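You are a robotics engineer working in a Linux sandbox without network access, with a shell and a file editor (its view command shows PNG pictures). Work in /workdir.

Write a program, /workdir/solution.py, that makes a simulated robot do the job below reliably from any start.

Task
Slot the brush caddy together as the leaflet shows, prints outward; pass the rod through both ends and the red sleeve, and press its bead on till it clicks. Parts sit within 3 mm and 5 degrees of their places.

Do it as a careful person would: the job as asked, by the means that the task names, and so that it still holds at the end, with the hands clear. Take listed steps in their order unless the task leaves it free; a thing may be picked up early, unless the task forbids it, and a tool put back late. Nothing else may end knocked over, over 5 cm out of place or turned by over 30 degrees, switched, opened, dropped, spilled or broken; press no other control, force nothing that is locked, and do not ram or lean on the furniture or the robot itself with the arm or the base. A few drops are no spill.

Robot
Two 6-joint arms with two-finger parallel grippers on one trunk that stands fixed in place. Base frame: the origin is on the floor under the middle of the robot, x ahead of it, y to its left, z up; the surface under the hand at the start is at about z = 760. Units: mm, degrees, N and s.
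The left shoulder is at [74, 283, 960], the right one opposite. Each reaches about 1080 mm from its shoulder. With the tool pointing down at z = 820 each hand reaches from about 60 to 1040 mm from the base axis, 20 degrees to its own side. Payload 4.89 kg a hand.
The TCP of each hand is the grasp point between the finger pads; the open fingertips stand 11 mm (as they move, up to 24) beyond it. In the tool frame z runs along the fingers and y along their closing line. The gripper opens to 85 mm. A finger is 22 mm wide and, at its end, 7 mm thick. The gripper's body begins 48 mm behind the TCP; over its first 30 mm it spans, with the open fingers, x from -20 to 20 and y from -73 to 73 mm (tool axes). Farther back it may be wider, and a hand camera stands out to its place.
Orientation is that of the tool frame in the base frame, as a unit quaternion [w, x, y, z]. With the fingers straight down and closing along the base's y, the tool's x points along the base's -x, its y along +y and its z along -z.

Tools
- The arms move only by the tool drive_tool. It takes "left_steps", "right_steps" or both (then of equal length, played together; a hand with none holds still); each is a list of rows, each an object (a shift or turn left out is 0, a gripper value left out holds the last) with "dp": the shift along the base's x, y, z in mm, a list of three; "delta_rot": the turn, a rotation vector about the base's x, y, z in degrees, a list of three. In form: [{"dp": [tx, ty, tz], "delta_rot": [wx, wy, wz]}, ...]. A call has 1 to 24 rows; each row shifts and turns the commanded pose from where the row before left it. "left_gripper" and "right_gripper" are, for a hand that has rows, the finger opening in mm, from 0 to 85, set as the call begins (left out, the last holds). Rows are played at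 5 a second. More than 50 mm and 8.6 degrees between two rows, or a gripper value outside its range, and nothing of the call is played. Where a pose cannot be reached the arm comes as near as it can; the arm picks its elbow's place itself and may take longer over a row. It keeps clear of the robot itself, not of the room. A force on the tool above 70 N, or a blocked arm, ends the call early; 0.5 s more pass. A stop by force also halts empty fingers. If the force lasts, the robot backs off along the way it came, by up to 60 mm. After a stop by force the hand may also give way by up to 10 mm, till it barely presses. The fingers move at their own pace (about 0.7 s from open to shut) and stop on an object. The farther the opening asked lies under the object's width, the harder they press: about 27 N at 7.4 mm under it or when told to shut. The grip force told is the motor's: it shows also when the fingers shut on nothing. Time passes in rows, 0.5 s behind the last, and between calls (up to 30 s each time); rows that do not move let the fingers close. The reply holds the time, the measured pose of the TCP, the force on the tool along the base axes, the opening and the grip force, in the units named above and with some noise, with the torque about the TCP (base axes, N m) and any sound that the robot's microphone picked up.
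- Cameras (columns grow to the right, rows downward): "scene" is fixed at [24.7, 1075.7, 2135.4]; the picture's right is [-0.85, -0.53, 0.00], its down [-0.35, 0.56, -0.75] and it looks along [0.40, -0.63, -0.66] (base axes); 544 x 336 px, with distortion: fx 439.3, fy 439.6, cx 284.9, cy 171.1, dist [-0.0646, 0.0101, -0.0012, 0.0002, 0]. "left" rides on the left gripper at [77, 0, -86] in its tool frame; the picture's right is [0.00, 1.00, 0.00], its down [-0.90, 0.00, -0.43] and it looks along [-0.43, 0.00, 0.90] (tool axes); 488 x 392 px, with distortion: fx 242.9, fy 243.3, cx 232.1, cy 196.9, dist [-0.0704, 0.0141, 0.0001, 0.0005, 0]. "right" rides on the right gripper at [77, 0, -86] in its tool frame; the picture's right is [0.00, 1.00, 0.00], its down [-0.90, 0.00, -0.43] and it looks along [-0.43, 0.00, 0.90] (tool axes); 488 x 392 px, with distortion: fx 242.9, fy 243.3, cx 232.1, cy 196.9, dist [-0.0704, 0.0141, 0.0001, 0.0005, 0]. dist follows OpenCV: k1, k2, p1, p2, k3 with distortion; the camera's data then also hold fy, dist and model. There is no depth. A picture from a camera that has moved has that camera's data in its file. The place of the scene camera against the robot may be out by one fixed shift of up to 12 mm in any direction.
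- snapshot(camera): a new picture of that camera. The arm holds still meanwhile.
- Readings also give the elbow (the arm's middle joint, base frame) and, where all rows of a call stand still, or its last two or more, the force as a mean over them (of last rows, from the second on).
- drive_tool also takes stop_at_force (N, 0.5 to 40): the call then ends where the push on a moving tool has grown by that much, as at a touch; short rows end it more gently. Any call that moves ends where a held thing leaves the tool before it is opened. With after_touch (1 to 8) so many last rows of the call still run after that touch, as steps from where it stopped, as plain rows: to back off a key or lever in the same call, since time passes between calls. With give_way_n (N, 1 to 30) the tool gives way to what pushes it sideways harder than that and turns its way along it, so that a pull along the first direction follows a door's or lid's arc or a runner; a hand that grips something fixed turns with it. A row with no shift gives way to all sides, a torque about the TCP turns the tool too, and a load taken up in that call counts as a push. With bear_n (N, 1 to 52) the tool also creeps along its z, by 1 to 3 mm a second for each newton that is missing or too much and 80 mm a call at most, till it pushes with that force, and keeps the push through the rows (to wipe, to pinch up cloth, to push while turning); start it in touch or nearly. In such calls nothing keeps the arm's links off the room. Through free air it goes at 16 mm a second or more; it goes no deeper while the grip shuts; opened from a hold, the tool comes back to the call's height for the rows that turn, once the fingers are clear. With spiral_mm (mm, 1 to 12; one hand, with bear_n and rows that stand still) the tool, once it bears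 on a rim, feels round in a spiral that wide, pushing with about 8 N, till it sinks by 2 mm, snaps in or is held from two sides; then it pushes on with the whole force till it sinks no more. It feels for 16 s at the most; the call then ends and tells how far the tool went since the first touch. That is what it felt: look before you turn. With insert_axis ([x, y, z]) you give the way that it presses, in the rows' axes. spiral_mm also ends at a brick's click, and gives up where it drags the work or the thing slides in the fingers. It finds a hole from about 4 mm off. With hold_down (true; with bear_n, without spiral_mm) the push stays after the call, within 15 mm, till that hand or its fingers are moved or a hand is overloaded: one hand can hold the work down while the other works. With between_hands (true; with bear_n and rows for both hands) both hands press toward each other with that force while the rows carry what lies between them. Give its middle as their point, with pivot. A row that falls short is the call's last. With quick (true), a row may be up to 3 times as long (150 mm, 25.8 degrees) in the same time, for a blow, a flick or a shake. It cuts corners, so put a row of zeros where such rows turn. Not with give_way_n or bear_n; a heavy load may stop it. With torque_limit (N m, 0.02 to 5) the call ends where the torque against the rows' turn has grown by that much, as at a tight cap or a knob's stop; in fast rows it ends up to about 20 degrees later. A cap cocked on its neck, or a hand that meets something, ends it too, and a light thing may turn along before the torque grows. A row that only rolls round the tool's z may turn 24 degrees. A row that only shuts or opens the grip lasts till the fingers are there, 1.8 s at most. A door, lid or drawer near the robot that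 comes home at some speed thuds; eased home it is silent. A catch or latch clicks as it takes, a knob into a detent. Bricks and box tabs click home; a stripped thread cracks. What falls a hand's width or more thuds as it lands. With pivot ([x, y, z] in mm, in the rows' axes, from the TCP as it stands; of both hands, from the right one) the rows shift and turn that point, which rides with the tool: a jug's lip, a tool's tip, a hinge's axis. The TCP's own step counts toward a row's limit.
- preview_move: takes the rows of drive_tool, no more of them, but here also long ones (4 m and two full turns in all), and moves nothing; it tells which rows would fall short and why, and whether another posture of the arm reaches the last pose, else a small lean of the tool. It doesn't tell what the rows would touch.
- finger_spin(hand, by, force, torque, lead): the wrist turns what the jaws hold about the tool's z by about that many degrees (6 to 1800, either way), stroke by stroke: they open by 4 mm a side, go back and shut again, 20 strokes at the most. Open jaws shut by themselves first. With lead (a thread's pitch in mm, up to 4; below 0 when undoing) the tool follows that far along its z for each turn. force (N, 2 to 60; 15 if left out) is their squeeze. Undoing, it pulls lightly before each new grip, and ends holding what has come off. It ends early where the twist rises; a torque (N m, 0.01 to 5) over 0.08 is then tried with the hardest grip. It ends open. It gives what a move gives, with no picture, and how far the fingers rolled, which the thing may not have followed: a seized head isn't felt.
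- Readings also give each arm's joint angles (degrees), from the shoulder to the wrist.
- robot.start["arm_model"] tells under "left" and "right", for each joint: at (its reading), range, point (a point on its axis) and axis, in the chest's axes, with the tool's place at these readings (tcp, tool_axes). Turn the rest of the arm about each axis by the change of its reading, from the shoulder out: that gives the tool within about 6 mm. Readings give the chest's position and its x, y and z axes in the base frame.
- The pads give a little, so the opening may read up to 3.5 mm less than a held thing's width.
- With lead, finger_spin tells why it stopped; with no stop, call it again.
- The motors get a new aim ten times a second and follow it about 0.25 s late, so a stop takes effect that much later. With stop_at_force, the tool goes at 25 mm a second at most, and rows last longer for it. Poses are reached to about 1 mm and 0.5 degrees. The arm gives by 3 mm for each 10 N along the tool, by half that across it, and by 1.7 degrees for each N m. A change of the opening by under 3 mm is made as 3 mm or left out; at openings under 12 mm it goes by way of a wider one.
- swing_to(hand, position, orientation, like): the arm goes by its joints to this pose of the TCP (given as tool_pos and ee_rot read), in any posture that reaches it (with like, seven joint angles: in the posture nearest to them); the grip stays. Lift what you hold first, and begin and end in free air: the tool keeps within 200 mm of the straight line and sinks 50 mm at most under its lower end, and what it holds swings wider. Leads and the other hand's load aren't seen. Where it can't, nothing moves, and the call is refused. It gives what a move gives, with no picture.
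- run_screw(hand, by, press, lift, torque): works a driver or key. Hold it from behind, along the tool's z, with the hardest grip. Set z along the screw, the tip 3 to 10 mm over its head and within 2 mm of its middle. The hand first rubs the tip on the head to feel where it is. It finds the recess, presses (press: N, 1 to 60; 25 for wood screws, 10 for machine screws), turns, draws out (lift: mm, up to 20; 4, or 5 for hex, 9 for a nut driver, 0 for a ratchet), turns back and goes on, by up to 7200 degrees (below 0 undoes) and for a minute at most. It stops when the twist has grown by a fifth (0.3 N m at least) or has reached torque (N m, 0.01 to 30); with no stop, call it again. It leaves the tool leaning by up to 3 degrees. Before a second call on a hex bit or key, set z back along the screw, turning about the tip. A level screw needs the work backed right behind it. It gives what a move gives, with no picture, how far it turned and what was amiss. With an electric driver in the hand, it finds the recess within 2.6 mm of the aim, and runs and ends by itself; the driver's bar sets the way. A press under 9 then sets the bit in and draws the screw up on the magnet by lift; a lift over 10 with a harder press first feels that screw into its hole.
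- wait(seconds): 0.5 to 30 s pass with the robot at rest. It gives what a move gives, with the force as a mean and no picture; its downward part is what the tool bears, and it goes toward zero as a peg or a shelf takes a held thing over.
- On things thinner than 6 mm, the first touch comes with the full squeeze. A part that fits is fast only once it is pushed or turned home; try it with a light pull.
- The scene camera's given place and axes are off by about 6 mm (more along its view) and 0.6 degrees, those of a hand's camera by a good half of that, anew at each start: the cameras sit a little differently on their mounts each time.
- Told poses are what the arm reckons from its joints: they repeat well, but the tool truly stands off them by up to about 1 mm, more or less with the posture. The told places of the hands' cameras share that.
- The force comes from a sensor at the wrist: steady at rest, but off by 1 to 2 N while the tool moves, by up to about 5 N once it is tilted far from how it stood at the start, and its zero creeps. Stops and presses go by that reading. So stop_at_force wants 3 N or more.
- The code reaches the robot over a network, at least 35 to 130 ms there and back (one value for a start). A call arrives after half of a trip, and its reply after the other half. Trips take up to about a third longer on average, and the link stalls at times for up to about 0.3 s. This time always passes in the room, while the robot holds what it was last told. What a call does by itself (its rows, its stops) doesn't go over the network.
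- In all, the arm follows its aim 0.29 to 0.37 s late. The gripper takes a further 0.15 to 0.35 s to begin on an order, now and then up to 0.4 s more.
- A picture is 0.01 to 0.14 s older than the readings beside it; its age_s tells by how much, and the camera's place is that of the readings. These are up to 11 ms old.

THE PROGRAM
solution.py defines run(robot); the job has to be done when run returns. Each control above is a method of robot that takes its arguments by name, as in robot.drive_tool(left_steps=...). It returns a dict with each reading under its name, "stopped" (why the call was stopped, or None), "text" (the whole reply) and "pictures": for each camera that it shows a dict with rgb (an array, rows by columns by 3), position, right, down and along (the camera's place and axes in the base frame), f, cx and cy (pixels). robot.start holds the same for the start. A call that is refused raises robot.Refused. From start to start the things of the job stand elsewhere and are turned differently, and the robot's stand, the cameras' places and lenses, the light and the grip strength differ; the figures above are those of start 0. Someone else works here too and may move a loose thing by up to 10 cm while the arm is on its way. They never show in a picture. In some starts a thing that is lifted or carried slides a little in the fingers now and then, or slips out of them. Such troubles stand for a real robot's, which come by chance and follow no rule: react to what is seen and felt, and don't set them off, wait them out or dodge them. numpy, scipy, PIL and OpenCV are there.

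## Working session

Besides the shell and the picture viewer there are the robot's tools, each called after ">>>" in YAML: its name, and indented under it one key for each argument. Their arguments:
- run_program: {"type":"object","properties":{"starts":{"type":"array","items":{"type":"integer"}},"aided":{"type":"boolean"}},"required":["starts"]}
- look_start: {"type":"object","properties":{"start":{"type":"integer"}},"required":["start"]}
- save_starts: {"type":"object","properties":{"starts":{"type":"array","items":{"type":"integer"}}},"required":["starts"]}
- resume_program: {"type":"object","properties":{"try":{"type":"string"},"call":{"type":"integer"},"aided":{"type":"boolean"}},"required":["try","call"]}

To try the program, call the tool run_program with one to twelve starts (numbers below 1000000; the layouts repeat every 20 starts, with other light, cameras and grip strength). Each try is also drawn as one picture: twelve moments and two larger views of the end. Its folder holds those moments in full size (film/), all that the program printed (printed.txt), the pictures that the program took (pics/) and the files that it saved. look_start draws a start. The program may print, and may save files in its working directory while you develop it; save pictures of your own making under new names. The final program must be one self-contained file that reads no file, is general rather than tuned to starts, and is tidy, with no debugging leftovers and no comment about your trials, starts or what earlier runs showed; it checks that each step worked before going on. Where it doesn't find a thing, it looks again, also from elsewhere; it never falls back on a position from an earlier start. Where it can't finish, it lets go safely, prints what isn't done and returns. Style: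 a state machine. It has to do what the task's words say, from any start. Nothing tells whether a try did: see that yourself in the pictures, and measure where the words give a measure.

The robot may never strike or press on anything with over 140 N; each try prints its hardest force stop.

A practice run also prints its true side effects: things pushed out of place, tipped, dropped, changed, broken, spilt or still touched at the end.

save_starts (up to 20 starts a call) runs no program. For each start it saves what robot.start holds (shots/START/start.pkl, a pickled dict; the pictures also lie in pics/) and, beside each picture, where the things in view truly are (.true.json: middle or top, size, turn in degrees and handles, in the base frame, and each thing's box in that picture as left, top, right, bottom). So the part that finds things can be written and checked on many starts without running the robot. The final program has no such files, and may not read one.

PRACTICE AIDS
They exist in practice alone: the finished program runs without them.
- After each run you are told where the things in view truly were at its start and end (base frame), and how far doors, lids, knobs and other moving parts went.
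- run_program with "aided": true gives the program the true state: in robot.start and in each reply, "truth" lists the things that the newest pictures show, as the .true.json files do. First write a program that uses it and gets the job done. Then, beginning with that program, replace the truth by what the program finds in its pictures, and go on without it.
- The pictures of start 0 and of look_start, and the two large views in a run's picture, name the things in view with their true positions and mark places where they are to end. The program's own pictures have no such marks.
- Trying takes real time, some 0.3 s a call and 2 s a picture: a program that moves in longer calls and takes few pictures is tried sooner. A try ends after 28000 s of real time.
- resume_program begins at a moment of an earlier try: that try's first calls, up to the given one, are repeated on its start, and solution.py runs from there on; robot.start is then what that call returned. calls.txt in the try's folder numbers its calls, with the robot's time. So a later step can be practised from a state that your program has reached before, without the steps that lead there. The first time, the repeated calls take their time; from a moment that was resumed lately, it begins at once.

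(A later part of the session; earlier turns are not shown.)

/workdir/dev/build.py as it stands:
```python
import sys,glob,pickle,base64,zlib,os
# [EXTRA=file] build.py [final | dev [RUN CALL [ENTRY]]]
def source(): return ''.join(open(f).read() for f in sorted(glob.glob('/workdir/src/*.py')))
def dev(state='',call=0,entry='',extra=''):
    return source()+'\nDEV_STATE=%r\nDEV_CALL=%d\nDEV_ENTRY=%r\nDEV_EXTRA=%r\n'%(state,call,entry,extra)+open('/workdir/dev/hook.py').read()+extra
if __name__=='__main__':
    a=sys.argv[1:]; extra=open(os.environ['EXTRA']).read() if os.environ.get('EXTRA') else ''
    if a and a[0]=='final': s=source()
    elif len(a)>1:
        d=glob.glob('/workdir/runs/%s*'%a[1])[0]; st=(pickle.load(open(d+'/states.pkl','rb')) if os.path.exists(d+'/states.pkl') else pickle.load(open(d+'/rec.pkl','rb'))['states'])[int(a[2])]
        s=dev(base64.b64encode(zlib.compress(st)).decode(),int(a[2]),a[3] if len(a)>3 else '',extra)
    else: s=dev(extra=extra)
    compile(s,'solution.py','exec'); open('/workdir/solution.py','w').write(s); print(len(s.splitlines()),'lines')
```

```bash
cd /workdir && cat src/a_geom.py
```

```text
"""Assemble the brush caddy in the leaflet's order.

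Units are mm, degrees and N. A pose is a 4 x 4 matrix. The caddy's frame lies in the middle of the floor's top face,
x across the floor (away from the robot), y along it (to the left), z up.
"""
from collections import Counter
from contextlib import contextmanager, suppress
from enum import Enum, auto
from functools import lru_cache, partial
from itertools import chain, combinations, islice, product
from operator import itemgetter

import cv2
import numpy as np
from scipy.spatial import cKDTree
from scipy.spatial.transform import Rotation

X, Y, Z = np.eye(3)
RNG = np.random.default_rng(0)


# ---------------------------------------------------------------------------------------------------------------------
# Poses

def shift(x=0.0, y=0.0, z=0.0):
    pose = np.eye(4)
    pose[:3, 3] = x, y, z
    return pose


def turn(x=0.0, y=0.0, z=0.0):
    pose = np.eye(4)
    pose[:3, :3] = Rotation.from_rotvec([x, y, z], degrees=True).as_matrix()
    return pose


def frame(x_axis, y_axis, origin=(0, 0, 0)):
    pose = shift(*origin)
    pose[:3, :3] = np.column_stack([x_axis, y_axis, np.cross(x_axis, y_axis)])
    return pose


def inverse(pose):
    return np.linalg.inv(pose)


def apply(pose, points):
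    return np.asarray(points, float) @ pose[:3, :3].T + pose[:3, 3]


def unit(vectors):
    vectors = np.asarray(vectors, float)
    return vectors / np.maximum(np.linalg.norm(vectors, axis=-1, keepdims=True), 1e-9)


def rotation_between(a, b):
    """The rotation vector, about the base's axes, that turns pose a into pose b."""
    return Rotation.from_matrix(b[:3, :3] @ a[:3, :3].T).as_rotvec(degrees=True)


def difference(a, b):
    """How far two poses lie apart, in mm and in degrees."""
    return np.linalg.norm(a[:3, 3] - b[:3, 3]), np.linalg.norm(rotation_between(a, b))


def attitude(yaw=0.0, tilt=0.0):
    """A tool that points down. At yaw 0 its camera is on the robot's side; tilt leans its fingers away from there."""
    return turn(z=yaw) @ turn(y=180 - tilt)


def lean_and_yaw(tool):
    """A tool's lean from the plumb line, as a rotation vector, and its yaw."""
    up = -tool[:3, 2]
    lean = unit(np.cross(Z, up)) * np.degrees(np.arccos(np.clip(up[2], -1, 1)))
    upright = turn(*-lean) @ tool
    return np.append(lean, np.degrees(np.arctan2(-upright[1, 0], -upright[0, 0])))


def path(start, goal, stride, angle=8.0):
    """Evenly spaced tool poses after start up to goal. The yaw never passes 180, where the wrist's range ends."""
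    a, b = (np.append(tool[:3, 3], lean_and_yaw(tool)) for tool in (start, goal))
    count = max(1, int(np.ceil(max(np.linalg.norm((b - a)[:3]) / stride,
                                   (np.linalg.norm((b - a)[3:6]) + abs(b - a)[6]) / angle))))
    return [shift(*c[:3]) @ turn(*c[3:6]) @ attitude(c[6]) for c in np.linspace(a, b, count + 1)[1:]]


class Node:
    """A pose relative to its parent, with a correction that a fit may adjust."""

    def __init__(self, local, parent=None):
        self.local, self.parent, self.correction = np.array(local), parent, np.zeros(6)

    @property
    def pose(self):
        pose = self.relative
        return pose if self.parent is None else self.parent.pose @ pose

    @property
    def relative(self):
        if not self.correction.any():
            return self.local
        return self.local @ shift(*self.correction[:3]) @ turn(*self.correction[3:])

    def put(self, pose, parent=None):
        self.local = np.array(pose) if parent is None else inverse(parent.pose) @ pose
        self.parent, self.correction = parent, np.zeros(6)

    def commit(self):
        self.local, self.correction = self.relative, np.zeros(6)

    def chain(self):
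        """The nodes that this pose hangs on, each with its own pose."""
        return [(self, self.pose)] + (self.parent.chain() if self.parent else [])


# ---------------------------------------------------------------------------------------------------------------------
# Shapes

class Shape:
    """A solid made from flat outlines: the first runs anticlockwise, the others are holes and run clockwise."""

    CELL, BORDER = 0.25, 24.0

    def __init__(self, *outlines):
        self.outlines = [np.array(outline, float) for outline in outlines]
        self.corner = self.outlines[0].min(0) - self.BORDER
        size = np.ceil((self.outlines[0].max(0) + self.BORDER - self.corner) / self.CELL).astype(int)
        solid = np.zeros(size[::-1], np.uint8)
        cv2.fillPoly(solid, [np.round((o - self.corner) / self.CELL * 16).astype(np.int32) for o in self.outlines],
                     1, shift=4)
        inner, outer = (cv2.distanceTransform(mask, cv2.DIST_L2, cv2.DIST_MASK_PRECISE) for mask in (solid, 1 - solid))
        self.field = self.CELL * np.where(solid, 1 - inner, outer)

    def flat_distance(self, a, b):
        column = np.clip(np.rint((a - self.corner[0]) / self.CELL), 0, self.field.shape[1] - 1).astype(int)
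        row = np.clip(np.rint((b - self.corner[1]) / self.CELL), 0, self.field.shape[0] - 1).astype(int)
        return self.field[row, column]

    @property
    def middle(self):
        return (self.low + self.high) / 2

    def outline_samples(self, spacing):
        """Points along the outlines, with their directions and outward normals."""
        points, directions = [], []
        for outline in self.outlines:
            for a, b in zip(outline, np.roll(outline, -1, 0)):
                count = max(1, round(np.linalg.norm(b - a) / spacing))
                points.append(a + (b - a) * (np.arange(count)[:, None] + 0.5) / count)
                directions.append(np.tile(unit(b - a), (count, 1)))
        directions = np.vstack(directions)
        return np.vstack(points), directions, directions[:, ::-1] * [1, -1]

    def outline_corners(self):
        """The outlines' corners, with the outward normals of the sides before and after each."""
        after = [unit(np.roll(o, -1, 0) - o)[:, ::-1] * [1, -1] for o in self.outlines]
        return np.vstack(self.outlines), np.vstack([np.roll(n, 1, 0) for n in after]), np.vstack(after)

    def landmarks(self):
        """Points just inside the outline, on it and just outside it."""
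        points, _, normals = self.outline_samples(1.0)
        inner, outer = points - 3 * normals, points + 4 * normals
        keep = (self.flat_distance(*inner.T) < -1) & (self.flat_distance(*outer.T) > 1.5)
        return [self.lift(flat[keep]) for flat in (inner, points, outer)]

    def hides(self, points, eye, margin, skip):
        """Whether the solid, grown by margin, lies between the eye and each point (from skip mm in front of it)."""
        rays = eye - points
        length = np.linalg.norm(rays, axis=1)
        rays = rays / length[:, None]
        rays[np.abs(rays) < 1e-9] = 1e-9
        a, b = (self.low - margin - points) / rays, (self.high + margin - points) / rays
        enter = np.maximum(np.minimum(a, b).max(1), skip)
        leave = np.minimum(np.maximum(a, b).min(1), length)
        hidden = enter < leave
        if hidden.any():
            count = int(np.clip((leave - enter)[hidden].max() / 3, 5, 40))
            along = enter[hidden, None] + (leave - enter)[hidden, None] * (np.arange(count) + 0.5) / count
            probes = points[hidden, None] + along[..., None] * rays[hidden, None]
            hidden[hidden] = (self.distance(probes) < margin).any(1)
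        return hidden


class Slab(Shape):
    """An outline in x and y, drawn out along z to a thickness."""

    def __init__(self, thickness, *outlines):
        super().__init__(*outlines)
        self.half = thickness / 2
        self.low = np.append(self.outlines[0].min(0), -self.half)
        self.high = np.append(self.outlines[0].max(0), self.half)
        self.rim = [np.pad(a, ((0, 0), (0, 1))) for a in self.outline_samples(1.0)]
        corners, before, after = (np.pad(a, ((0, 0), (0, 1))) for a in self.outline_corners())
        sharp = np.cross(before, after)[:, 2] > 0.8
        levels = np.arange(1.5 - self.half, self.half - 1)
        self.ribs = ((corners[sharp, None] + levels[:, None] * Z).reshape(-1, 3),
                     np.repeat(before[sharp], len(levels), 0), np.repeat(after[sharp], len(levels), 0))

    def distance(self, points):
        flat, deep = self.flat_distance(points[..., 0], points[..., 1]), np.abs(points[..., 2]) - self.half
        return np.where((flat > 0) & (deep > 0), np.hypot(flat, deep), np.maximum(flat, deep))

    def edges(self, eye):
        """Points on the edges that face the eye, with their directions and the way out of the solid."""
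        points, directions, normals = self.rim
        side_seen = np.sum((eye - points) * normals, 1) > 0
        found = []
        for face in (1, -1):
            keep = side_seen | (face * eye[2] > self.half)
            found.append((points[keep] + face * self.half * Z, directions[keep], normals[keep] + face * Z))
        points, before, after = self.ribs
        keep = (np.sum((eye - points) * before, 1) > 0) | (np.sum((eye - points) * after, 1) > 0)
        found.append((points[keep], np.tile(Z, (keep.sum(), 1)), (before + after)[keep]))
        return [np.vstack(column) for column in zip(*found)]

    def surface(self, spacing):
        rim = self.outline_samples(spacing)[0]
        grid = np.array(list(product(*(np.arange(a + spacing / 2, b, spacing)
                                       for a, b in zip(self.low[:2], self.high[:2]))))).reshape(-1, 2)
        inner = grid[self.flat_distance(*grid.T) < 0]
        levels = np.linspace(-self.half, self.half, 1 + max(1, round(2 * self.half / spacing)))
        return np.array([(*p, z) for z in levels for p in rim] + [(*p, z) for z in levels[[0, -1]] for p in inner])

    @staticmethod
    def lift(flat):
        return np.pad(flat, ((0, 0), (0, 1)))


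class Turned(Shape):
    """An outline in radius and z, turned about z."""

    def __init__(self, outline):
        outline = np.array(outline, float)
        super().__init__(np.where(outline[:, :1] == 0, outline - [self.BORDER / 4, 0], outline))
        self.outlines = [outline]
        radius = outline[:, 0].max()
        self.low = np.array([-radius, -radius, outline[:, 1].min()])
        self.high = np.array([radius, radius, outline[:, 1].max()])
        self.wall = self.outline_samples(1.0)
        corners, before, after = self.outline_corners()
        rings = []
        for (r, z), a, b in zip(corners, before, after):
            if r > 0 and a[0] * b[1] - a[1] * b[0] > 0:
                out = self.round_about(np.linspace(0, 2 * np.pi, round(2 * np.pi * r), endpoint=False))
                rings.append(np.hstack([r * out + z * Z, np.cross(Z, out), *(n[0] * out + n[1] * Z for n in (a, b))]))
        self.rings = np.hsplit(np.vstack(rings), 4)

    @staticmethod
    def round_about(angles):
        return np.column_stack([np.cos(angles), np.sin(angles), np.zeros(len(angles))])

    def distance(self, points):
        return self.flat_distance(np.hypot(points[..., 0], points[..., 1]), points[..., 2])

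    def edges(self, eye):
        points, directions, before, after = self.rings
        first, second = np.sum((eye - points) * before, 1) > 0, np.sum((eye - points) * after, 1) > 0
        keep = (first != second) | (first & (np.sum(before * after, 1) < 0.3))
        found = [(points[keep], directions[keep], (before + after)[keep])]
        points, directions, normals = self.wall
        cosine = (points[:, 0] + normals[:, 1] * (points[:, 1] - eye[2]) / np.maximum(normals[:, 0], 1e-6))
        cosine /= max(np.hypot(*eye[:2]), 1e-6)
        keep = (normals[:, 0] > 0.1) & (np.abs(cosine) < 1)
        for side in (1, -1):
            out = self.round_about(np.arctan2(eye[1], eye[0]) + side * np.arccos(cosine[keep]))
            found.append([a[keep, :1] * out + a[keep, 1:] * Z for a in (points, directions, normals)])
        return [np.vstack(column) for column in zip(*found)]

    def surface(self, spacing):
        return np.vstack([r * self.round_about(np.linspace(0, 2 * np.pi, 4 + round(2 * np.pi * r / spacing), False))
                          + z * Z for r, z in self.outline_samples(spacing)[0] if r > 0])

    def lift(self, flat):
        return flat[:, :1] * self.round_about(RNG.uniform(0, 2 * np.pi, len(flat))) + flat[:, 1:] * Z


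class Body(Node):
    def __init__(self, shape, local, parent=None):
        super().__init__(local, parent)
        self.shape = shape

    def distance(self, points):
        return self.shape.distance(apply(inverse(self.pose), points))


def mirrored(right_half):
    """A whole outline from its right half, given from the bottom upward."""
    return list(right_half) + [(-a, b) for a, b in right_half[::-1] if a != 0]


def rectangle(half_a, half_b, a=0.0, b=0.0):
    return [(a - half_a, b - half_b), (a + half_a, b - half_b), (a + half_a, b + half_b), (a - half_a, b + half_b)]


def arc(a, b, radius, first, last, count):
    return [(a + radius * np.cos(t), b + radius * np.sin(t)) for t in np.radians(np.linspace(first, last, count))]


def slot(middle, mouth, bottom):
    """A slot with a flared mouth: cut from above it runs right to left, from below left to right."""
    way = np.sign(mouth - bottom)
    side = [(SLOT + 1.5, mouth), (SLOT, mouth - way * 4), (SLOT, bottom)]
    return [(middle + way * a, b) for a, b in side + [(-a, b) for a, b in side[::-1]]]


def tab(half):
    return [(half - 1, -11), (half, -9), (half, 0)]


def block(length, height):
    return rectangle(length / 2, height / 2, 0, height / 2)


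def trestles(length, height):
    return mirrored([(length / 2, 0), (length / 2, height), (length / 2 - 12, height), (length / 2 - 12, 1)])


# ---------------------------------------------------------------------------------------------------------------------
# The kit. A plate's x runs along it, its y upward from the level of the floor's top, and its z out of the print.
# The round parts have z along their bore: from the rod's head to its tip, and out of the bead's hole.

PLY, SLOT, FLOOR_THICKNESS, BOARD_THICKNESS = 6.0, 3.3, 12.0, 40.0
END_Y, SIDE_X, DIVIDER_Y, HANDLE_Z = 85.0, 45.0, 42.0, 128.0
KNOB = [(0, -11), (5, -11), (8, -9.5), (10.2, -6), (11, -2), (11, 6), (10.2, 9.5), (9, 11)]
KNOB_HALF, ROD_SHOULDER, ROD_TIP = 11.0, 188.0, 198.0

SHAPES = {
    "floor": Slab(FLOOR_THICKNESS, rectangle(65, 105), rectangle(SLOT, 30.3)[::-1],
                  rectangle(20.3, SLOT, 0, END_Y)[::-1], rectangle(20.3, SLOT, 0, -END_Y)[::-1]),
    "end": Slab(PLY, mirrored(tab(20) + [(60, 0), (60, 64)] + slot(SIDE_X, 64, 32) + arc(0, HANDLE_Z, 17, 20, 85, 7)),
                arc(0, HANDLE_Z, 5.5, 345, 0, 24)),
    "long": Slab(PLY, mirrored(tab(30) + [(81, 0), (81, 56)] + slot(DIVIDER_Y, 56, 28) + slot(0, 56, 28)[:3])),
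    "side": Slab(PLY, mirrored(slot(END_Y, 0, 32.5) + [(102, 0), (102, 64), (0, 64)])),
    "short": Slab(PLY, mirrored(slot(0, 0, 28.5)[3:] + [(41, 0), (41, 56), (0, 56)])),
    "sleeve": Turned([(5.5, -78), (7.3, -80.5), (11, -80.5), (11, 80.5), (7.3, 80.5), (5.5, 78)]),
    "rod": Turned(KNOB + [(5, 11), (5, ROD_SHOULDER - 1.5), (3, ROD_SHOULDER), (3, ROD_TIP - 1.5), (1.8, ROD_TIP),
                          (0, ROD_TIP)]),
    "bead": Turned(KNOB + [(4.3, 11), (3.2, 9.5), (3.2, 0), (0, 0)]),
}
KIT = Counter(end=2, side=2, short=3, sleeve=1, rod=1, bead=1, long=1)
PRINTED = ("end", "side")
RACKS = {"end": Slab(22, block(80, 24)), "long": Slab(22, block(100, 20)), "side": Slab(22, block(120, 16)),
         "short": Slab(22, block(60, 20)), "sleeve": Slab(30, trestles(122, 20)), "rod": Slab(22, trestles(150, 20)),
         "bead": Slab(30, block(12, 20))}
BOARD = Slab(BOARD_THICKNESS, rectangle(130, 400))


# ---------------------------------------------------------------------------------------------------------------------
# The hand, in its tool frame

PAD_HALF_WIDTH = 11.0
FINGER_PLANE = frame(Y, Z)
CAMERA_PLANE = frame(Z, X)
PALM = Slab(40, mirrored([(38, -102), (42, -82), (21, -49)]))
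WRIST = Turned([(0, -260), (38, -260), (38, -100), (0, -100)])
SOCKET = Slab(32, rectangle(19, 13, -101.5, -43))
CAMERA = Slab(28, [(-83, 84), (-106, 97), (-115, 73), (-126, 36), (-115, 36), (-92, 61)])


def fingertip(gap):
    """How far the fingertips stand beyond the TCP."""
    return np.sqrt(57 ** 2 - (0.93 * max(0.0, gap / 2 - 3)) ** 2) - 33


@lru_cache(maxsize=None)
def finger_shapes(gap):
    face, tip, opened = gap / 2, fingertip(gap), gap / 85
    pad = [(0, 0), (0, -41), (13, -41), (13, -7), (7, -7), (7, 0)]
    lower = np.array([(1, -38), (13, -40), (28 + 3 * opened, -45)]) + (face, tip)
    upper = (np.array([(63, -63), (59, -71), (38, -82), (5, -84)]) * (1 - opened)
             + np.array([(72, -90), (64, -94), (38, -88), (8, -80)]) * opened)
    return Slab(2 * PAD_HALF_WIDTH, np.array(pad) + (face, tip)), Slab(33, np.vstack([lower, upper])[::-1])


def hand_shapes(gap, with_camera=True):
    """The hand's solids, each with its pose in the tool frame."""
    shapes = [(PALM, FINGER_PLANE), (WRIST, np.eye(4)), (SOCKET, CAMERA_PLANE)]
    shapes += [(shape, turn(z=side) @ FINGER_PLANE) for shape in finger_shapes(round(gap)) for side in (0, 180)]
    return shapes + [(CAMERA, CAMERA_PLANE)] * with_camera


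@lru_cache(maxsize=None)
def hand_surface(gap):
    return np.vstack([apply(pose, shape.surface(12.0 if shape is WRIST else 4.0)) for shape, pose in hand_shapes(gap)])
```

```bash
cd /workdir && cat src/b_vision.py src/c_find.py
```

```text
# ---------------------------------------------------------------------------------------------------------------------
# Fitting the shapes' edges to pictures

class Camera(Node):
    """A hand camera's pose on its tool, and the tint in which it renders the caddy's floor."""

    floor_tint = None


class View:
    """A picture, freed of its distortion, with the camera's pose and the hands that may block it."""

    MARGIN = 16

    def __init__(self, picture, tool, camera, blockers):
        self.tool, self.camera, self.blockers = tool, camera, blockers
        height, width = picture["rgb"].shape[:2]
        self.focal = float(picture["f"])
        self.middle = np.array([picture["cx"], picture["cy"]]) + self.MARGIN
        given = np.array([[self.focal, 0, picture["cx"]], [0, picture.get("fy", self.focal), picture["cy"]], [0, 0, 1]])
        ideal = np.array([[self.focal, 0, self.middle[0]], [0, self.focal, self.middle[1]], [0, 0, 1]])
        columns, rows = cv2.initUndistortRectifyMap(
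            given, np.array(picture.get("dist", np.zeros(5)), float), None, ideal,
            (width + 2 * self.MARGIN, height + 2 * self.MARGIN), cv2.CV_32FC1)
        self.rgb = cv2.remap(picture["rgb"].astype(np.float32), columns, rows, cv2.INTER_CUBIC,
                             borderMode=cv2.BORDER_REPLICATE).clip(1, 255)
        self.valid = (columns > 4) & (columns < width - 5) & (rows > 4) & (rows < height - 5)

    @property
    def pose(self):
        return self.tool.pose @ self.camera.pose

    def chain(self):
        return [(self.camera, self.pose)] + self.tool.chain()

    def project(self, points):
        seen = apply(inverse(self.pose), points)
        depth = np.maximum(seen[..., 2], 1.0)
        return self.focal * seen[..., :2] / depth[..., None] + self.middle, depth

    def rays(self, pixels):
        return unit(np.column_stack([(pixels - self.middle) / self.focal, np.ones(len(pixels))])) @ self.pose[:3, :3].T

    def shows(self, pixels):
        columns = np.clip(np.rint(pixels[..., 0]), 0, self.valid.shape[1] - 1).astype(int)
        rows = np.clip(np.rint(pixels[..., 1]), 0, self.valid.shape[0] - 1).astype(int)
        return self.valid[rows, columns]

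    def sample(self, pixels, image=None, interpolation=cv2.INTER_LINEAR):
        return cv2.remap(self.rgb if image is None else image, pixels.astype(np.float32), None, interpolation,
                         borderMode=cv2.BORDER_REPLICATE)

    def colours(self, points, image=None):
        return self.sample(self.project(points)[0][None], image)[0]

    def unblocked(self, points, others=()):
        """Whether each point is in the picture and not behind a hand or one of the other bodies."""
        eye = self.pose[:3, 3]
        pixels, depth = self.project(points)
        clear = self.shows(pixels) & (depth > 30)
        for bodies, margin in ((self.blockers, 2.0), (others, 0.7)):
            for body in bodies:
                back = inverse(body.pose)
                clear[clear] = ~body.shape.hides(apply(back, points[clear]), apply(back, eye), margin, 2.5)
        return clear


class Contour:
    """The edges of one body that a view should show, and the picture's edges found next to them."""

    STEP = 0.5

    def __init__(self, view, body, others):
        self.view, self.body = view, body
        pose = body.pose
        eye = apply(inverse(pose), view.pose[:3, 3])
        points, directions, outward = body.shape.edges(eye)
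        keep = view.unblocked(apply(pose, points), [other for other in others if other is not body])
        keep[keep] = ~body.shape.hides((points + 0.3 * outward)[keep], eye, -0.05, 0.5)
        points, directions = points[keep], directions[keep]
        pixels = view.project(apply(pose, points))[0]
        tangents = view.project(apply(pose, points + directions))[0] - pixels
        length = np.linalg.norm(tangents, axis=1)
        tangents = unit(tangents)
        normals = tangents[:, ::-1] * [1, -1]
        weights = np.minimum(length, 2.0) * np.where(self.crowded(pixels, tangents, normals), 0.12, 1.0)
        self.points, self.tangents, self.normals, self.weights = (a[::2] for a in (points, tangents, normals, weights))
        self.origins = pixels[::2]
        self.offsets = self.strengths = None

    @staticmethod
    def crowded(pixels, tangents, normals):
        """Edges that run so close beside another that the picture blurs them together."""
        crowded = np.zeros(len(pixels), bool)
        a, b = cKDTree(pixels).query_pairs(3.2, output_type="ndarray").T
        apart = np.abs(np.sum((pixels[b] - pixels[a]) * normals[a], 1))
        beside = (apart > 0.6) & (apart < 2.8) & (np.abs(np.sum(tangents[a] * tangents[b], 1)) > 0.95)
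        crowded[a[beside]] = crowded[b[beside]] = True
        return crowded

    def search(self, reach):
        """Find the strongest changes of colour across each edge point, within reach pixels."""
        across = np.arange(-reach - 1.5, reach + 1.6, self.STEP)
        line = self.origins[:, None] + across[:, None] * self.normals[:, None]
        colours = sum(self.view.sample(line + along * self.tangents[:, None], interpolation=cv2.INTER_CUBIC)
                      for along in (-1.2, 0, 1.2)) / 3
        change = np.linalg.norm(colours[:, 3:] + colours[:, 2:-1] - colours[:, 1:-2] - colours[:, :-3], axis=2) / 2
        places = (across[1:-2] + across[2:-1]) / 2
        before, here, after = change[:, :-2], change[:, 1:-1], change[:, 2:]
        peaks = np.where((here >= before) & (here > after), here, 0)
        exact = places[1:-1] + self.STEP * (after - before) / np.maximum(4 * here - 2 * before - 2 * after, 1e-6)
        best = np.argsort(-peaks, axis=1)[:, :3 + int(reach) // 5]
        self.offsets = np.take_along_axis(exact, best, 1)
        self.strengths = np.clip((np.take_along_axis(peaks, best, 1) - 4) / 12, 0, 1)

    def residuals(self, tolerance):
        """For each point the way to the likeliest found edge, the trust in it, and its rate for a move of the point."""
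        world = apply(self.body.pose, self.points)
        pixels, depth = self.view.project(world)
        misses = self.offsets - np.sum((pixels - self.origins) * self.normals, 1)[:, None]
        trust = self.strengths / (1 + (misses / tolerance) ** 2) ** 2
        best = trust.argmax(1)[:, None]
        inward = -np.sum(self.normals * (pixels - self.view.middle), 1)
        rates = np.column_stack([self.view.focal * self.normals, inward]) @ self.view.pose[:3, :3].T / depth[:, None]
        return np.take_along_axis(misses, best, 1)[:, 0], np.take_along_axis(trust, best, 1)[:, 0], rates, world


def contours(views, bodies, others, reach):
    found = [Contour(view, body, list(bodies) + list(others)) for view in views for body in bodies]
    found = [contour for contour in found if len(contour.points) > 2]
    for contour in found:
        contour.search(reach)
    return found


def leverage(rates, points, pose):
    """The rates for moves of points, turned into rates for the shifts and turns of a pose that carries them."""
    return np.hstack([rates @ pose[:3, :3], np.radians(np.cross(points - pose[:3, 3], rates)) @ pose[:3, :3]])


def random_steps(*count):
    """Random shifts and turns, each of which leaves some of its six ways alone."""
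    return RNG.normal(size=(*count, 6)) * (RNG.random((*count, 6)) < 0.6)


def hunt(views, body, deviations, others=()):
    """Bring a body near to where its edges match best, by random trials that reach farther than a fit does."""
    found = contours(views, [body], others, 12)
    if not found:
        return
    pivot = shift(*body.shape.middle)
    levers = np.vstack([leverage(*contour.residuals(1)[2:], body.pose @ pivot) for contour in found])
    offsets = np.vstack([contour.offsets for contour in found])
    worth = np.vstack([contour.strengths * contour.weights[:, None] for contour in found])
    places = np.linspace(-15, 15, 61)
    steps = np.zeros((1, 6))
    for spread in np.geomspace(1, 0.08, 12):
        table = (worth[:, None] * np.exp(-((offsets[:, None] - places[:, None]) / (1 + spread)) ** 2)).max(2)
        trials = np.vstack([steps, RNG.choice(steps, 500) + spread * random_steps(500)])
        columns = np.clip(np.rint(2 * (trials * deviations) @ levers.T + 30), 0, 60).astype(int)
        scores = table[np.arange(len(table)), columns].sum(1) * (1 - 0.002 * np.sum(trials ** 2, 1))
        steps = trials[np.argsort(-scores)[:25]]
    step = steps[0] * deviations
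    body.put(body.pose @ pivot @ shift(*step[:3]) @ turn(*step[3:]) @ inverse(pivot), body.parent)


def fit(views, bodies, freedom, others=(), reaches=(6, 3, 2)):
    """Adjust the nodes in freedom, each within its six deviations, till the bodies' edges match the views."""
    columns = {node: slice(6 * i, 6 * i + 6) for i, node in enumerate(freedom)}
    stiffness = 1 / np.maximum(np.concatenate(list(freedom.values())), 1e-4) ** 2
    found = []
    for reach in reaches:
        found = contours(views, bodies, others, reach)
        for tolerance in np.geomspace(0.7 * reach, max(0.8, 0.25 * reach), 5):
            normal = np.diag(stiffness)
            pull = -stiffness * np.concatenate([node.correction for node in freedom])
            for contour in found:
                misses, trust, rates, world = contour.residuals(tolerance)
                jacobian = np.zeros((len(misses), len(stiffness)))
                for links, sign in ((contour.body.chain(), 1), (contour.view.chain(), -1)):
                    for node, pose in (link for link in links if link[0] in columns):
                        jacobian[:, columns[node]] += sign * leverage(rates, world, pose)
                weighted = jacobian.T * (trust * contour.weights / tolerance ** 2)
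                normal += weighted @ jacobian
                pull += weighted @ misses
            step = np.linalg.solve(normal, pull)
            for node, part in columns.items():
                node.correction = node.correction + step[part]
    return found


def support(found, body, view=None):
    """The share of a body's visible edges that the pictures bear out, and their length in pixels."""
    mine = [c for c in found if c.body is body and view in (None, c.view)]
    length = sum(c.weights.sum() for c in mine)
    return sum(c.residuals(1.5)[1] @ c.weights for c in mine) / max(length, 1e-9), 2 * length


def match(found, body):
    """The share of a body's edges that are borne out, drawn toward a half where little of it is in sight."""
    share, length = support(found, body)
    return (share * length + 5) / (length + 10)


# ---------------------------------------------------------------------------------------------------------------------
# Finding things

LEVELS = FLOOR_LEVEL, BOARD_LEVEL, TABLE_LEVEL = np.array([0, -FLOOR_THICKNESS, -FLOOR_THICKNESS - BOARD_THICKNESS])
WORKTOP = 760.0

# Samples of each paint from the shade to full light, as tints less the tint of the floor's top
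PAINTS = {
    "cream": [(-0.05, 0.12, -1.0), (-0.07, 0.14, -0.5), (-0.11, 0.21, -0.1), (-0.14, 0.28, 0.25)],
    "sky": [(-0.26, 0.38, -1.15), (-0.24, 0.35, -0.8), (-0.31, 0.44, -0.4), (-0.33, 0.45, 0.1)],
    "wood": [(0.17, -0.2, -1.4), (0.13, -0.16, -0.9), (0.03, -0.05, -0.45), (0.05, -0.09, -0.2), (0, 0, 0)],
    "yellow": [(0.08, -0.72, -1.1), (0.08, -0.62, -0.6), (0.02, -0.55, -0.2), (0.0, -0.42, 0.1)],
    "red": [(1.0, 0.29, -2.0), (0.95, 0.29, -1.4), (0.8, 0.29, -0.9)],
    "blue": [(-0.4, 0.82, -2.0), (-0.42, 0.82, -1.3), (-0.38, 0.75, -0.6)],
    "board": [(0.15, -0.05, -1.2), (0.12, -0.06, -0.65), (0.08, 0.02, -0.55), (0.03, 0.11, -0.4)],
    "table": [(-0.24, 0.22, -0.35), (-0.25, 0.23, 0.1)],
    "black": [(-0.3, 0.5, -2.4), (-0.15, 0.19, -2.4), (-0.25, 0.36, -1.8), (-0.15, 0.19, -1.6), (-0.16, 0.22, -1.1)],
}
PAINT_NAMES = ["none", *PAINTS]
PAINT_OF = {"floor": "wood", "end": "cream", "side": "sky", "long": "wood", "short": "yellow", "sleeve": "red",
            "rod": "wood", "bead": "blue"}


class Part(Body):
    """A part of the kit. Its parent is the caddy once it is in there, a tool while it is held, and else nothing."""

    def __init__(self, kind, local, parent=None):
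        super().__init__(SHAPES[kind], local, parent)
        self.kind, self.points = kind, surface_of(kind)
        self.is_plate = isinstance(self.shape, Slab)

    @property
    def middle(self):
        return apply(self.pose, self.shape.middle)

    def distance_from(self, pose):
        """The farthest that any point of the part would have to go to get to that pose."""
        return np.linalg.norm(apply(pose, self.points) - apply(self.pose, self.points), axis=1).max()

    def racks(self, board):
        """The rack that would hold this part, if it stands on the board's level as a racked one does."""
        pose, foot = self.pose, apply(self.pose, self.points)[:, 2].min() - board
        if abs(pose[2, 2]) > (0.4 if self.kind == "bead" else 0.15) or abs(foot - (0 if self.is_plate else 14)) > 6:
            return []
        along = unit(np.cross(pose[:3, 2], Z) if self.is_plate else pose[:3, 2] * [1, 1, 0])
        return [Body(RACKS[self.kind], frame(along, Z, (*self.middle[:2], board)))]

    def symmetries(self):
        """The turns that leave the part as it is. For round parts the first points their y downward."""
        if self.is_plate:
            return [np.eye(4)] + [turn(y=180)] * (self.kind not in PRINTED)
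        level = turn(z=np.degrees(np.arctan2(self.pose[2, 0], -self.pose[2, 1])))
        return [level @ turn(z=spin) @ flip for spin in range(0, 360, 15)
                for flip in [np.eye(4)] + [turn(y=180)] * (self.kind == "sleeve")]


@lru_cache(maxsize=None)
def surface_of(kind):
    return SHAPES[kind].surface(4.0)


def dark_spots(channel, size):
    """How much darker than its surroundings each pixel is, for spots up to that size."""
    return cv2.morphologyEx(np.log(cv2.GaussianBlur(channel, (0, 0), 0.8)), cv2.MORPH_BLACKHAT, np.ones((size, size)))


def floor_pose(view):
    """The pose of the floor's top face, known by its three dark mortises in a row, or None."""
    spots = view.valid & (dark_spots(view.rgb.mean(2), 13) > 0.45)
    _, _, stats, centres = cv2.connectedComponentsWithStats(spots.astype(np.uint8))
    rays = view.rays(centres[(stats[:, cv2.CC_STAT_AREA] > 20) & (stats[:, cv2.CC_STAT_AREA] < 1200)])
    rays = rays[rays[:, 2] < -0.4]
    rays = rays / -rays[:, 2:]
    candidates = []
    for a, b in combinations(rays, 2):
        drop = 2 * END_Y / np.linalg.norm(a - b)
        if 0 < view.pose[2, 3] - drop - WORKTOP < 150 and np.linalg.norm(rays - (a + b) / 2, axis=1).min() * drop < 5:
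            along = unit(a - b) * np.sign((a - b)[1])
            pose = frame(np.cross(along, Z), along, view.pose[:3, 3] + drop * (a + b) / 2)
            floor = Body(SHAPES["floor"], pose @ shift(z=-FLOOR_THICKNESS / 2))
            bright, dark = (np.log(view.colours(apply(pose, points)).mean(1)) for points in (
                [(x, y, 0) for x in (-50, -30, 30, 50) for y in (-95, -60, 0, 60, 95)],
                [(x, y, 0) for x in (-14, 0, 14) for y in (-END_Y, END_Y)] + [(0, y, 0) for y in (-22, 0, 22)]))
            candidates.append((np.percentile(bright, 20) - np.percentile(dark, 80), floor))
    for _, floor in sorted(candidates, key=itemgetter(0), reverse=True)[:4]:
        share, length = support(fit([view], [floor], {floor: [4, 4, 15, 0.3, 0.3, 3]}), floor)
        if share > 0.5 and length > 250:
            return floor.pose @ shift(z=FLOOR_THICKNESS / 2)
    return None


def tints(rgb):
    """Colours as the logarithms of red against green, of blue against green, and of green."""
    red, green, blue = np.moveaxis(np.log(rgb), -1, 0)
    return np.stack([red - green, blue - green, green], -1)


def floor_tint(views, floor):
    """How the camera of these views renders the floor's top."""
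    points = apply(floor.pose, list(product(range(-56, 57, 16), range(-72, 73, 16), [FLOOR_THICKNESS / 2])))
    return np.median(np.vstack([tints(view.colours(points))[view.unblocked(points)] for view in views]), 0)


def paint_map(view):
    """For each pixel the number of the nearest paint, or that of none where all are far off."""
    scale = np.array([1, 1, 0.2])
    samples = np.vstack(list(PAINTS.values())) * scale
    numbers = np.uint8([PAINT_NAMES.index(name) for name, tones in PAINTS.items() for _ in tones])
    seen = tints(cv2.GaussianBlur(view.rgb, (0, 0), 0.8) + 1) - view.camera.floor_tint
    gap, nearest = cKDTree(samples).query(seen * scale)
    return numbers[nearest] * (gap < 0.1 + 0.2 * np.linalg.norm(samples[nearest, :2], axis=-1))


def painted(paints, *names):
    return np.isin(paints, [PAINT_NAMES.index(name) for name in names])


def edge_map(view):
    change = np.linalg.norm(np.gradient(cv2.GaussianBlur(view.rgb, (0, 0), 0.8), axis=(0, 1)), axis=(0, 3))
    return cv2.GaussianBlur(np.clip(change / 14 - 0.4, 0, 1), (0, 0), 1.0)


def random_turns(shape, count, resting):
    """Random orientations: any at all, or those in which the shape would stand or lie on a level top."""
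    if not resting:
        return Rotation.from_quat(RNG.normal(size=(count, 4))).as_matrix()
    rests = [turn(x=90), turn(x=90), turn(x=-90), turn()] if isinstance(shape, Slab) else [turn(x=90)]
    spins = Rotation.from_rotvec(np.outer(RNG.uniform(-np.pi, np.pi, count), Z)).as_matrix()
    return spins @ RNG.choice(rests, count)[:, :3, :3]


def climb(score, turns, places, freedom):
    """Improve many poses at once by ever smaller random steps. Returns them with their scores."""
    for spread in np.geomspace(12, 1, 24):
        steps = spread * np.multiply(freedom, random_steps(len(turns), 12))
        steps[:, 0] = 0
        twists = Rotation.from_rotvec(steps[..., 3:].reshape(-1, 3), degrees=True).as_matrix()
        turns, places = twists.reshape(-1, 12, 3, 3) @ turns[:, None], places[:, None] + steps[..., :3]
        scores = score(turns, places)
        best = np.arange(len(turns)), scores.argmax(1)
        turns, places, scores = turns[best], places[best], scores[best]
    return turns, places, scores


def shows_print(views, plate, others):
    """Whether the plate's print is on its +z face: the face that the views show with more of other colours."""
    grid = plate.points[(plate.points[:, 2] > 0) & (plate.shape.flat_distance(*plate.points[:, :2].T) < -7)]
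    verdict = 0.0
    for view in views:
        eye = apply(inverse(plate.pose), view.pose[:3, 3])
        points = apply(plate.pose, grid * [1, 1, np.sign(eye[2])])
        points = points[view.unblocked(points, others)]
        if abs(unit(eye)[2]) > 0.3 and len(points) > 40:
            hues = tints(view.colours(points))[:, :2]
            mottled = np.mean(np.linalg.norm(hues - np.median(hues, 0), axis=1) > 0.09)
            verdict += len(points) * unit(eye)[2] * np.clip(mottled - 0.1, -0.1, 0.1)
    return verdict > 0


def toward_hole(views, bead, others):
    """The turn that points a bead's z at the dark spot of its hole."""
    ways = unit(RNG.normal(size=(1500, 3)))
    mouths, darkness, weight = apply(bead.pose, 10 * ways), 0, 0.5
    for view in views:
        eye = apply(inverse(bead.pose), view.pose[:3, 3])
        size = 2 * round(6 * view.focal / np.linalg.norm(eye)) + 1
        facing = np.maximum(ways @ unit(eye) - 0.45, 0) * view.unblocked(mouths, others) * (size / 9) ** 2
        darkness = darkness + facing * view.colours(mouths, dark_spots(view.rgb[..., 2], size))
        weight = weight + facing
    way = ways[np.argmax(darkness / weight)]
    across = unit(np.cross(way, ways.mean(0)))
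    return frame(across, np.cross(way, across))


def fit_loose(views, part, others, board):
    """Fit a part from a rough pose on, behind the rack that it may stand in. Returns the share of edges borne out."""
    hunt(views, part, [4, 4, 4, 3, 3, 3], others + part.racks(board))
    share, length = support(fit(views, [part], {part: [3] * 6}, others + part.racks(board), (3, 2)), part)
    part.commit()
    return share * length / (length + 20)


class Finder:
    """Finds loose parts in any pose. The views vote for the cells that bear a paint or an edge, a part's shape is
    laid through the cells with most votes, and the likeliest poses are put to the test of its edges."""

    CELL = 4.0
    LOW, HIGH = np.array([-244, -500, TABLE_LEVEL - CELL]), np.array([248, 500, 164])

    def __init__(self, views, caddy, parts, racks):
        self.views, self.caddy, self.known = views, caddy, list(racks)
        self.size = ((self.HIGH - self.LOW) / self.CELL).astype(int)
        x, _, z = np.ix_(*(low + self.CELL * np.arange(count) for low, count in zip(self.LOW, self.size)))
        self.possible = (np.pad(np.ones(self.size - 2, bool), 1) & ((np.abs(x) < 160) | (z < 10))).ravel()
        batches = [apply(caddy, self.places(cells)) for cells in np.array_split(np.flatnonzero(self.possible), 20)]
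        self.pixels = [np.concatenate([self.pixel_numbers(view, points) for points in batches]) for view in views]
        self.paints = [paint_map(view) for view in views]
        self.voters = [view.valid & ~painted(paints, "black") for view, paints in zip(views, self.paints)]
        self.edge_votes = (self.tally(edge_map(view) * voters for view, voters in zip(views, self.voters))
                           / (self.tally(self.voters) + 2))
        for part in parts:
            self.explain(part)

    def places(self, cells):
        return self.LOW + self.CELL * np.column_stack(np.unravel_index(cells, self.size))

    @staticmethod
    def pixel_numbers(view, points):
        """The pixel that shows each point; for points out of sight it is one that is never valid."""
        pixels, depth = view.project(points)
        pixels = np.clip(np.rint(pixels), 0, np.array(view.valid.shape[::-1]) - 1).astype(np.int32)
        return (pixels[:, 1] * view.valid.shape[1] + pixels[:, 0]) * (depth > 60) * (depth < 600)

    def explain(self, part):
        """Take the pixels that show a known part out of the vote."""
        self.known.append(part)
        own = [PAINT_OF[part.kind], "none"] + ["blue"] * (part.kind == "rod")
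        for view, paints, voters in zip(self.views, self.paints, self.voters):
            pixels, depth = view.project(apply(part.pose, part.points))
            shown, covered = view.shows(pixels) & (depth > 30), np.zeros(paints.shape, np.uint8)
            for pixel, distance in zip(pixels[shown], depth[shown]):
                cv2.circle(covered, np.rint(pixel).astype(int).tolist(), round(4 * view.focal / distance), 1, -1)
            voters &= ~((covered > 0) & painted(paints, *own))

    def tally(self, images):
        """For each cell the sum of what the views' images hold where they show it."""
        total = np.zeros(len(self.possible), np.float32)
        total[self.possible] = sum(np.float32(image).ravel()[pixels] for image, pixels in zip(images, self.pixels))
        return total

    def paint_votes(self, paint):
        """For each cell how well the views agree that it bears the paint. Bare ground behind it counts against it."""
        ground, ayes, noes = ["board", "table"] + ["wood"] * (paint != "wood"), [], []
        for view, paints, voters in zip(self.views, self.paints, self.voters):
            ayes.append((cv2.GaussianBlur(np.float32(painted(paints, paint)), (0, 0), 1.0) > 0.45) & voters)
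            bare = cv2.erode(np.uint8(painted(paints, *ground)), np.ones((3, 3))) * view.valid
            noes.append(3 * bare + 0.5 * (voters & ~ayes[-1]))
        ayes, noes = self.tally(ayes), self.tally(noes)
        return (ayes + 0.3) / (ayes + noes + 2.5)

    def evidence(self, kind):
        """What speaks for a part of this kind: weights, each for some votes at some points of the part."""
        inner, rim, outer = SHAPES[kind].landmarks()
        paint = self.paint_votes(PAINT_OF[kind])
        if kind == "rod":
            head, blue = rim[:, 2] < KNOB_HALF, self.paint_votes("blue")
            terms = [(0.5, blue, inner[head]), (0.5, paint, inner[~head]), (-0.4, paint, outer[~head])]
        else:
            terms = [(1, paint, inner), (-0.6, paint, outer)]
        return terms + [(0.5 if PAINT_OF[kind] == "wood" else 0.25, self.edge_votes, rim)]

    def score(self, evidence, turns, places):
        """The weight of the evidence for poses in the caddy's frame."""
        total = 0
        for weight, votes, points in evidence:
            points = points[::1 + len(points) // 64] @ turns.swapaxes(-1, -2) + places[..., None, :]
            cells = np.moveaxis(np.rint((points - self.LOW) / self.CELL).astype(int), -1, 0)
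            total += weight * votes[np.ravel_multi_index(cells, self.size, "clip")].mean(-1)
        return total

    def guesses(self, kind, evidence, resting):
        """Distinct poses for a part of this kind, the likeliest first."""
        shape, rim = SHAPES[kind], evidence[-1][2]
        _, seed_votes, seed_points = evidence[0]
        middle = seed_points.mean(0)
        score = partial(self.score, [(weight, votes, points - middle) for weight, votes, points in evidence])
        odds = np.maximum(seed_votes - 0.5 * seed_votes.max(), 0).astype(float) ** 3
        seeds = self.places(RNG.choice(len(odds), 20000, p=odds / odds.sum()))
        turns = random_turns(shape, len(seeds), resting)
        places = seeds - np.einsum("nij,nj->ni", turns, RNG.choice(seed_points, len(seeds)) - middle)
        freedom = [1, 1, 1, not resting, not resting, 1]
        if resting and isinstance(shape, Slab):
            foot = np.minimum(turns[:, 2] * (shape.low - middle), turns[:, 2] * (shape.high - middle)).sum(1)
            places[:, 2], freedom[2] = LEVELS[np.abs(places[:, 2] + foot - LEVELS[:, None]).argmin(0)] - foot, 0
        best = np.argsort(-np.concatenate(list(map(score, np.split(turns, 10), np.split(places, 10)))))[:200]
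        turns, places, scores = climb(score, turns[best], places[best], freedom)
        tried = []
        for index in np.argsort(-scores):
            pose = self.caddy @ frame(*turns[index].T[:2], places[index]) @ shift(*-middle)
            if all(np.percentile(earlier.query(apply(pose, rim))[0], 90) > 14 for earlier in tried):
                tried.append(cKDTree(apply(pose, rim)))
                yield pose

    def test(self, kind, pose):
        """The share of its edges that a part has in the views when it is fitted from this pose on, and that part."""
        part = Part(kind, pose)
        near = [view for view in self.views if self.pixel_numbers(view, part.middle[None])[0]]
        share = fit_loose(near, part, self.known, self.caddy[2, 3] + BOARD_LEVEL)
        middle = apply(inverse(self.caddy), part.middle)
        return share * np.all((self.LOW < middle) & (middle < self.HIGH)), part

    def find(self, kind, least_share):
        """One more part of this kind, or None."""
        evidence, tests = self.evidence(kind), []

        def merit(test):
            pose = inverse(self.caddy) @ test[1].pose
            return test[0] + self.score(evidence, pose[:3, :3], pose[:3, 3])

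        for pose in islice(chain(*zip(self.guesses(kind, evidence, True), self.guesses(kind, evidence, False))), 8):
            if kind == "bead":
                pose = pose @ toward_hole(self.views, Part(kind, pose), self.known)
            tests.append(self.test(kind, pose))
            if tests[-1][0] > 0.7:
                break
        if kind in ("side", "short", "long"):
            upended = shift(*SHAPES[kind].middle) @ turn(x=180) @ shift(*-SHAPES[kind].middle)
            tests.append(self.test(kind, max(tests, key=merit)[1].pose @ upended))
        share, part = max(tests, key=merit)
        if share < least_share:
            return None
        if kind in PRINTED and not shows_print(self.views, part, self.known):
            part.put(part.pose @ turn(y=180))
        self.explain(part)
        return part
```

```bash
cd /workdir && cat dev/x_fault.py && cat dev/hook.py && EXTRA=dev/x_fault.py python dev/build.py dev
```

```text
# ---- forced faults
_F=set()
def _fault(name,stepname,act):
    f=getattr(Job,name)
    def g(self):
        if self.step.name==stepname and (name,stepname) not in _F:
            _F.add((name,stepname)); print('FAULT',name,stepname); act(self)
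        return f(self)
    setattr(Job,name,g)
def _lose(self):
    self.travel(self.hand,shift(*self.at(0,150*self.hand.side,270))@self.hand.aim@shift(*-apply(inverse(self.hand.aim),[0,0,0])*0) if 0 else shift(z=60)@self.hand.aim)
    raise Lost(self.part,'is forced lost')
_fault('line_up_plate','left end',lambda s:s.caddy.put(shift(30,40,0)@s.caddy.pose))
_fault('pick','long divider',lambda s:s.part.put(shift(-12,45,0)@s.part.pose))
_fault('line_up_plate','near side',_lose)
_fault('line_up_plate','left short divider',_lose)
_fault('hold_sleeve','sleeve',_lose)
_fault('thread_rod','rod',_lose)
_fault('offer_bead','bead',_lose)

# ---- development hook
import pickle as _pk, time as _tm, io as _io, sys as _sys, base64 as _b64, traceback as _tb, zlib as _zl
np.set_printoptions(precision=2,suppress=True,linewidth=200)
_logf=[]
def say(*a): print(*a,file=_sys.stdout if 'DEV_SHOW' in globals() else (_logf or _logf.append(open('log.txt','w',buffering=1)) or _logf)[0])
_print=print
def print(*a,**k):
    _print(*a,**k)
    if not k and 'DEV_SHOW' not in globals(): say('!!',*a)
class _Rec:
    def __init__(s,robot):
        s._r=robot; s.start=robot.start; s.Refused=robot.Refused; s.log=[('start',{},robot.start)]; s.n=0; s.t=0
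    def __getattr__(s,name):
        def call(**kw):
            s.n+=1
            try: r=getattr(s._r,name)(**kw)
            except s.Refused as e:
                s.log.append((name,kw,str(e))); raise
            s.log.append((name,kw,r)); s.t=r.get('time',s.t)
            if r.get('stopped') and 'as much as was asked' not in r['stopped']: say('   #%d stopped: %s'%(s.n,r['stopped']))
            if 'out of reach' in r['text']: say('   #%d OUT OF REACH'%s.n)
            if 'fall short' in r['text']: say('   #%d %s'%(s.n,r['text'][:150]))
            for k in r:
                if 'sound' in k or 'heard' in k: say('   #%d %s: %s'%(s.n,k,r[k]))
            return r
        return call
class _P(_pk.Pickler):
    def persistent_id(s,o):
        if isinstance(o,_Rec): return 'robot'
        if isinstance(o,type) and globals().get(o.__name__) is o and o.__module__==__name__: return 'g:'+o.__name__
        if isinstance(o,Shape):
            for k,v in SHAPES.items():
                if v is o: return 's:'+k
            for k,v in RACKS.items():
                if v is o: return 'r:'+k
            if o is BOARD: return 'g:BOARD'
        if isinstance(o,Step): return 'p:'+o.name
class _U(_pk.Unpickler):
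    def persistent_load(s,p):
        if p=='robot': return s.robot
        if p[0]=='g': return globals()[p[2:]]
        if p[0]=='s': return SHAPES[p[2:]]
        if p[0]=='r': return RACKS[p[2:]]
        if p[0]=='p': return [x for x in STEPS if x.name==p[2:]][0]
def _delta(a,b,n):
    m=shift(*n.shape.middle) if isinstance(n,Part) else np.eye(4)
    d=inverse(a@m)@b@m
    return 'd%s r%s'%(d[:3,3].round(1),Rotation.from_matrix(d[:3,:3]).as_rotvec(degrees=True).round(1))
_measure=Bench.measure
def _m(self,views,subjects,*a,**k):
    before={n:n.relative for n in subjects}
    f=_measure(self,views,subjects,*a,**k)
    out=['%s %s %s'%(getattr(n,'kind','node'),_delta(before[n],n.relative,n),' '.join('%.2f/%d'%support(f,n,v) for v in views[:4]) if isinstance(n,Part) else '') for n in subjects]
    _m.k=getattr(_m,'k',0)+1
    if not getattr(_m,'quiet',0): say('   M%d #%d'%(_m.k,self.robot.n),'\n      '.join(out),'| floor %.2f/%d'%support(f,self.floor))
    else: sh,ln=support(f,list(subjects)[0]); _m.best.append((sh*ln+5)/(ln+10)); _m.trail.append('M%d %s'%(_m.k,' '.join('%.2f/%d'%support(f,n,v) for n in subjects for v in views[:3])))
    if 'DEV_SHOW' in globals(): DEV_SHOW(_m.k,views,f,self)
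    return f
Bench.measure=_m
_locate=Bench.locate
def _l(self,views,part,*a,**k):
    b=part.relative; _m.quiet=1; _m.trail=[]; _m.best=[0]
    try: _locate(self,views,part,*a,**k)
    finally:
        _m.quiet=0; t=_m.trail
        say('   L #%d %s %s %.2f  (%s)'%(self.robot.n,part.kind,_delta(b,part.relative,part),max(_m.best),' | '.join(t if len(t)<5 else t[:2]+['..%d..'%len(t)]+t[-1:])))
Bench.locate=_l
_find=Finder.find;_test=Finder.test
def _t(self,*a):
    r=_test(self,*a); _t.log.append(r[0]); return r
def _f(self,kind,*a):
    _t.log=[]; p=_find(self,kind,*a)
    say('   F',kind,' '.join('%.2f'%x for x in _t.log),*((apply(inverse(self.caddy),p.middle).round(1),'y',p.pose[:3,1],'z',p.pose[:3,2]) if p else ('NONE',)))
    if 'DEV_FOUND' in globals(): DEV_FOUND(self,kind,p)
    return p
Finder.find=_f;Finder.test=_t
_feel=Hand.feel
def _fe(self,way,force,*a,**k):
    r=_feel(self,way,force,*a,**k); say('   feel #%d %s %s %gN left %.1f F%s'%(self.robot.n,self.name,np.round(way,1),force,r,self.force)); return r
Hand.feel=_fe
def _wrap(name):
    f=getattr(Job,name)
    def g(self):
        r=self.robot
        if name!='choose': say('[%s] %s #%d t=%.0f cpu=%.0f'%(name,self.step.name,r.n,r.t,_tm.process_time()))
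        try:
            b=_io.BytesIO();_P(b).dump((name,dict(self.__dict__),RNG.bit_generator.state));r.states[r.n]=r.states.get(r.n) or b.getvalue()
        except Exception as e: print('nopickle',e)
        return f(self)
    setattr(Job,name,g)
for _s in State:
    if _s is not State.END: _wrap(_s.name.lower())
def run(robot):
    r=_Rec(robot); r.states=globals()['_states']={}
    try:
        job,state=Job.__new__(Job) if DEV_STATE else Job(r),State.FIND_FLOOR
        if DEV_STATE:
            u=_U(_io.BytesIO(_zl.decompress(_b64.b64decode(DEV_STATE))));u.robot=r;name,d,RNG.bit_generator.state=u.load();r.n=DEV_CALL
            job.__dict__.update(d); state=State[(DEV_ENTRY or name).upper()]
        job.work(state)
    except Exception: print(_tb.format_exc())
    finally:
        print('END #%d t=%.0f cpu=%.0f'%(r.n,r.t,_tm.process_time()))
        if 'DEV_SHOW' not in globals(): _pk.dump(dict(log=r.log,states=r.states,state=DEV_STATE,call=DEV_CALL,entry=DEV_ENTRY,extra=DEV_EXTRA),open('rec.pkl','wb'))
1962 lines
```

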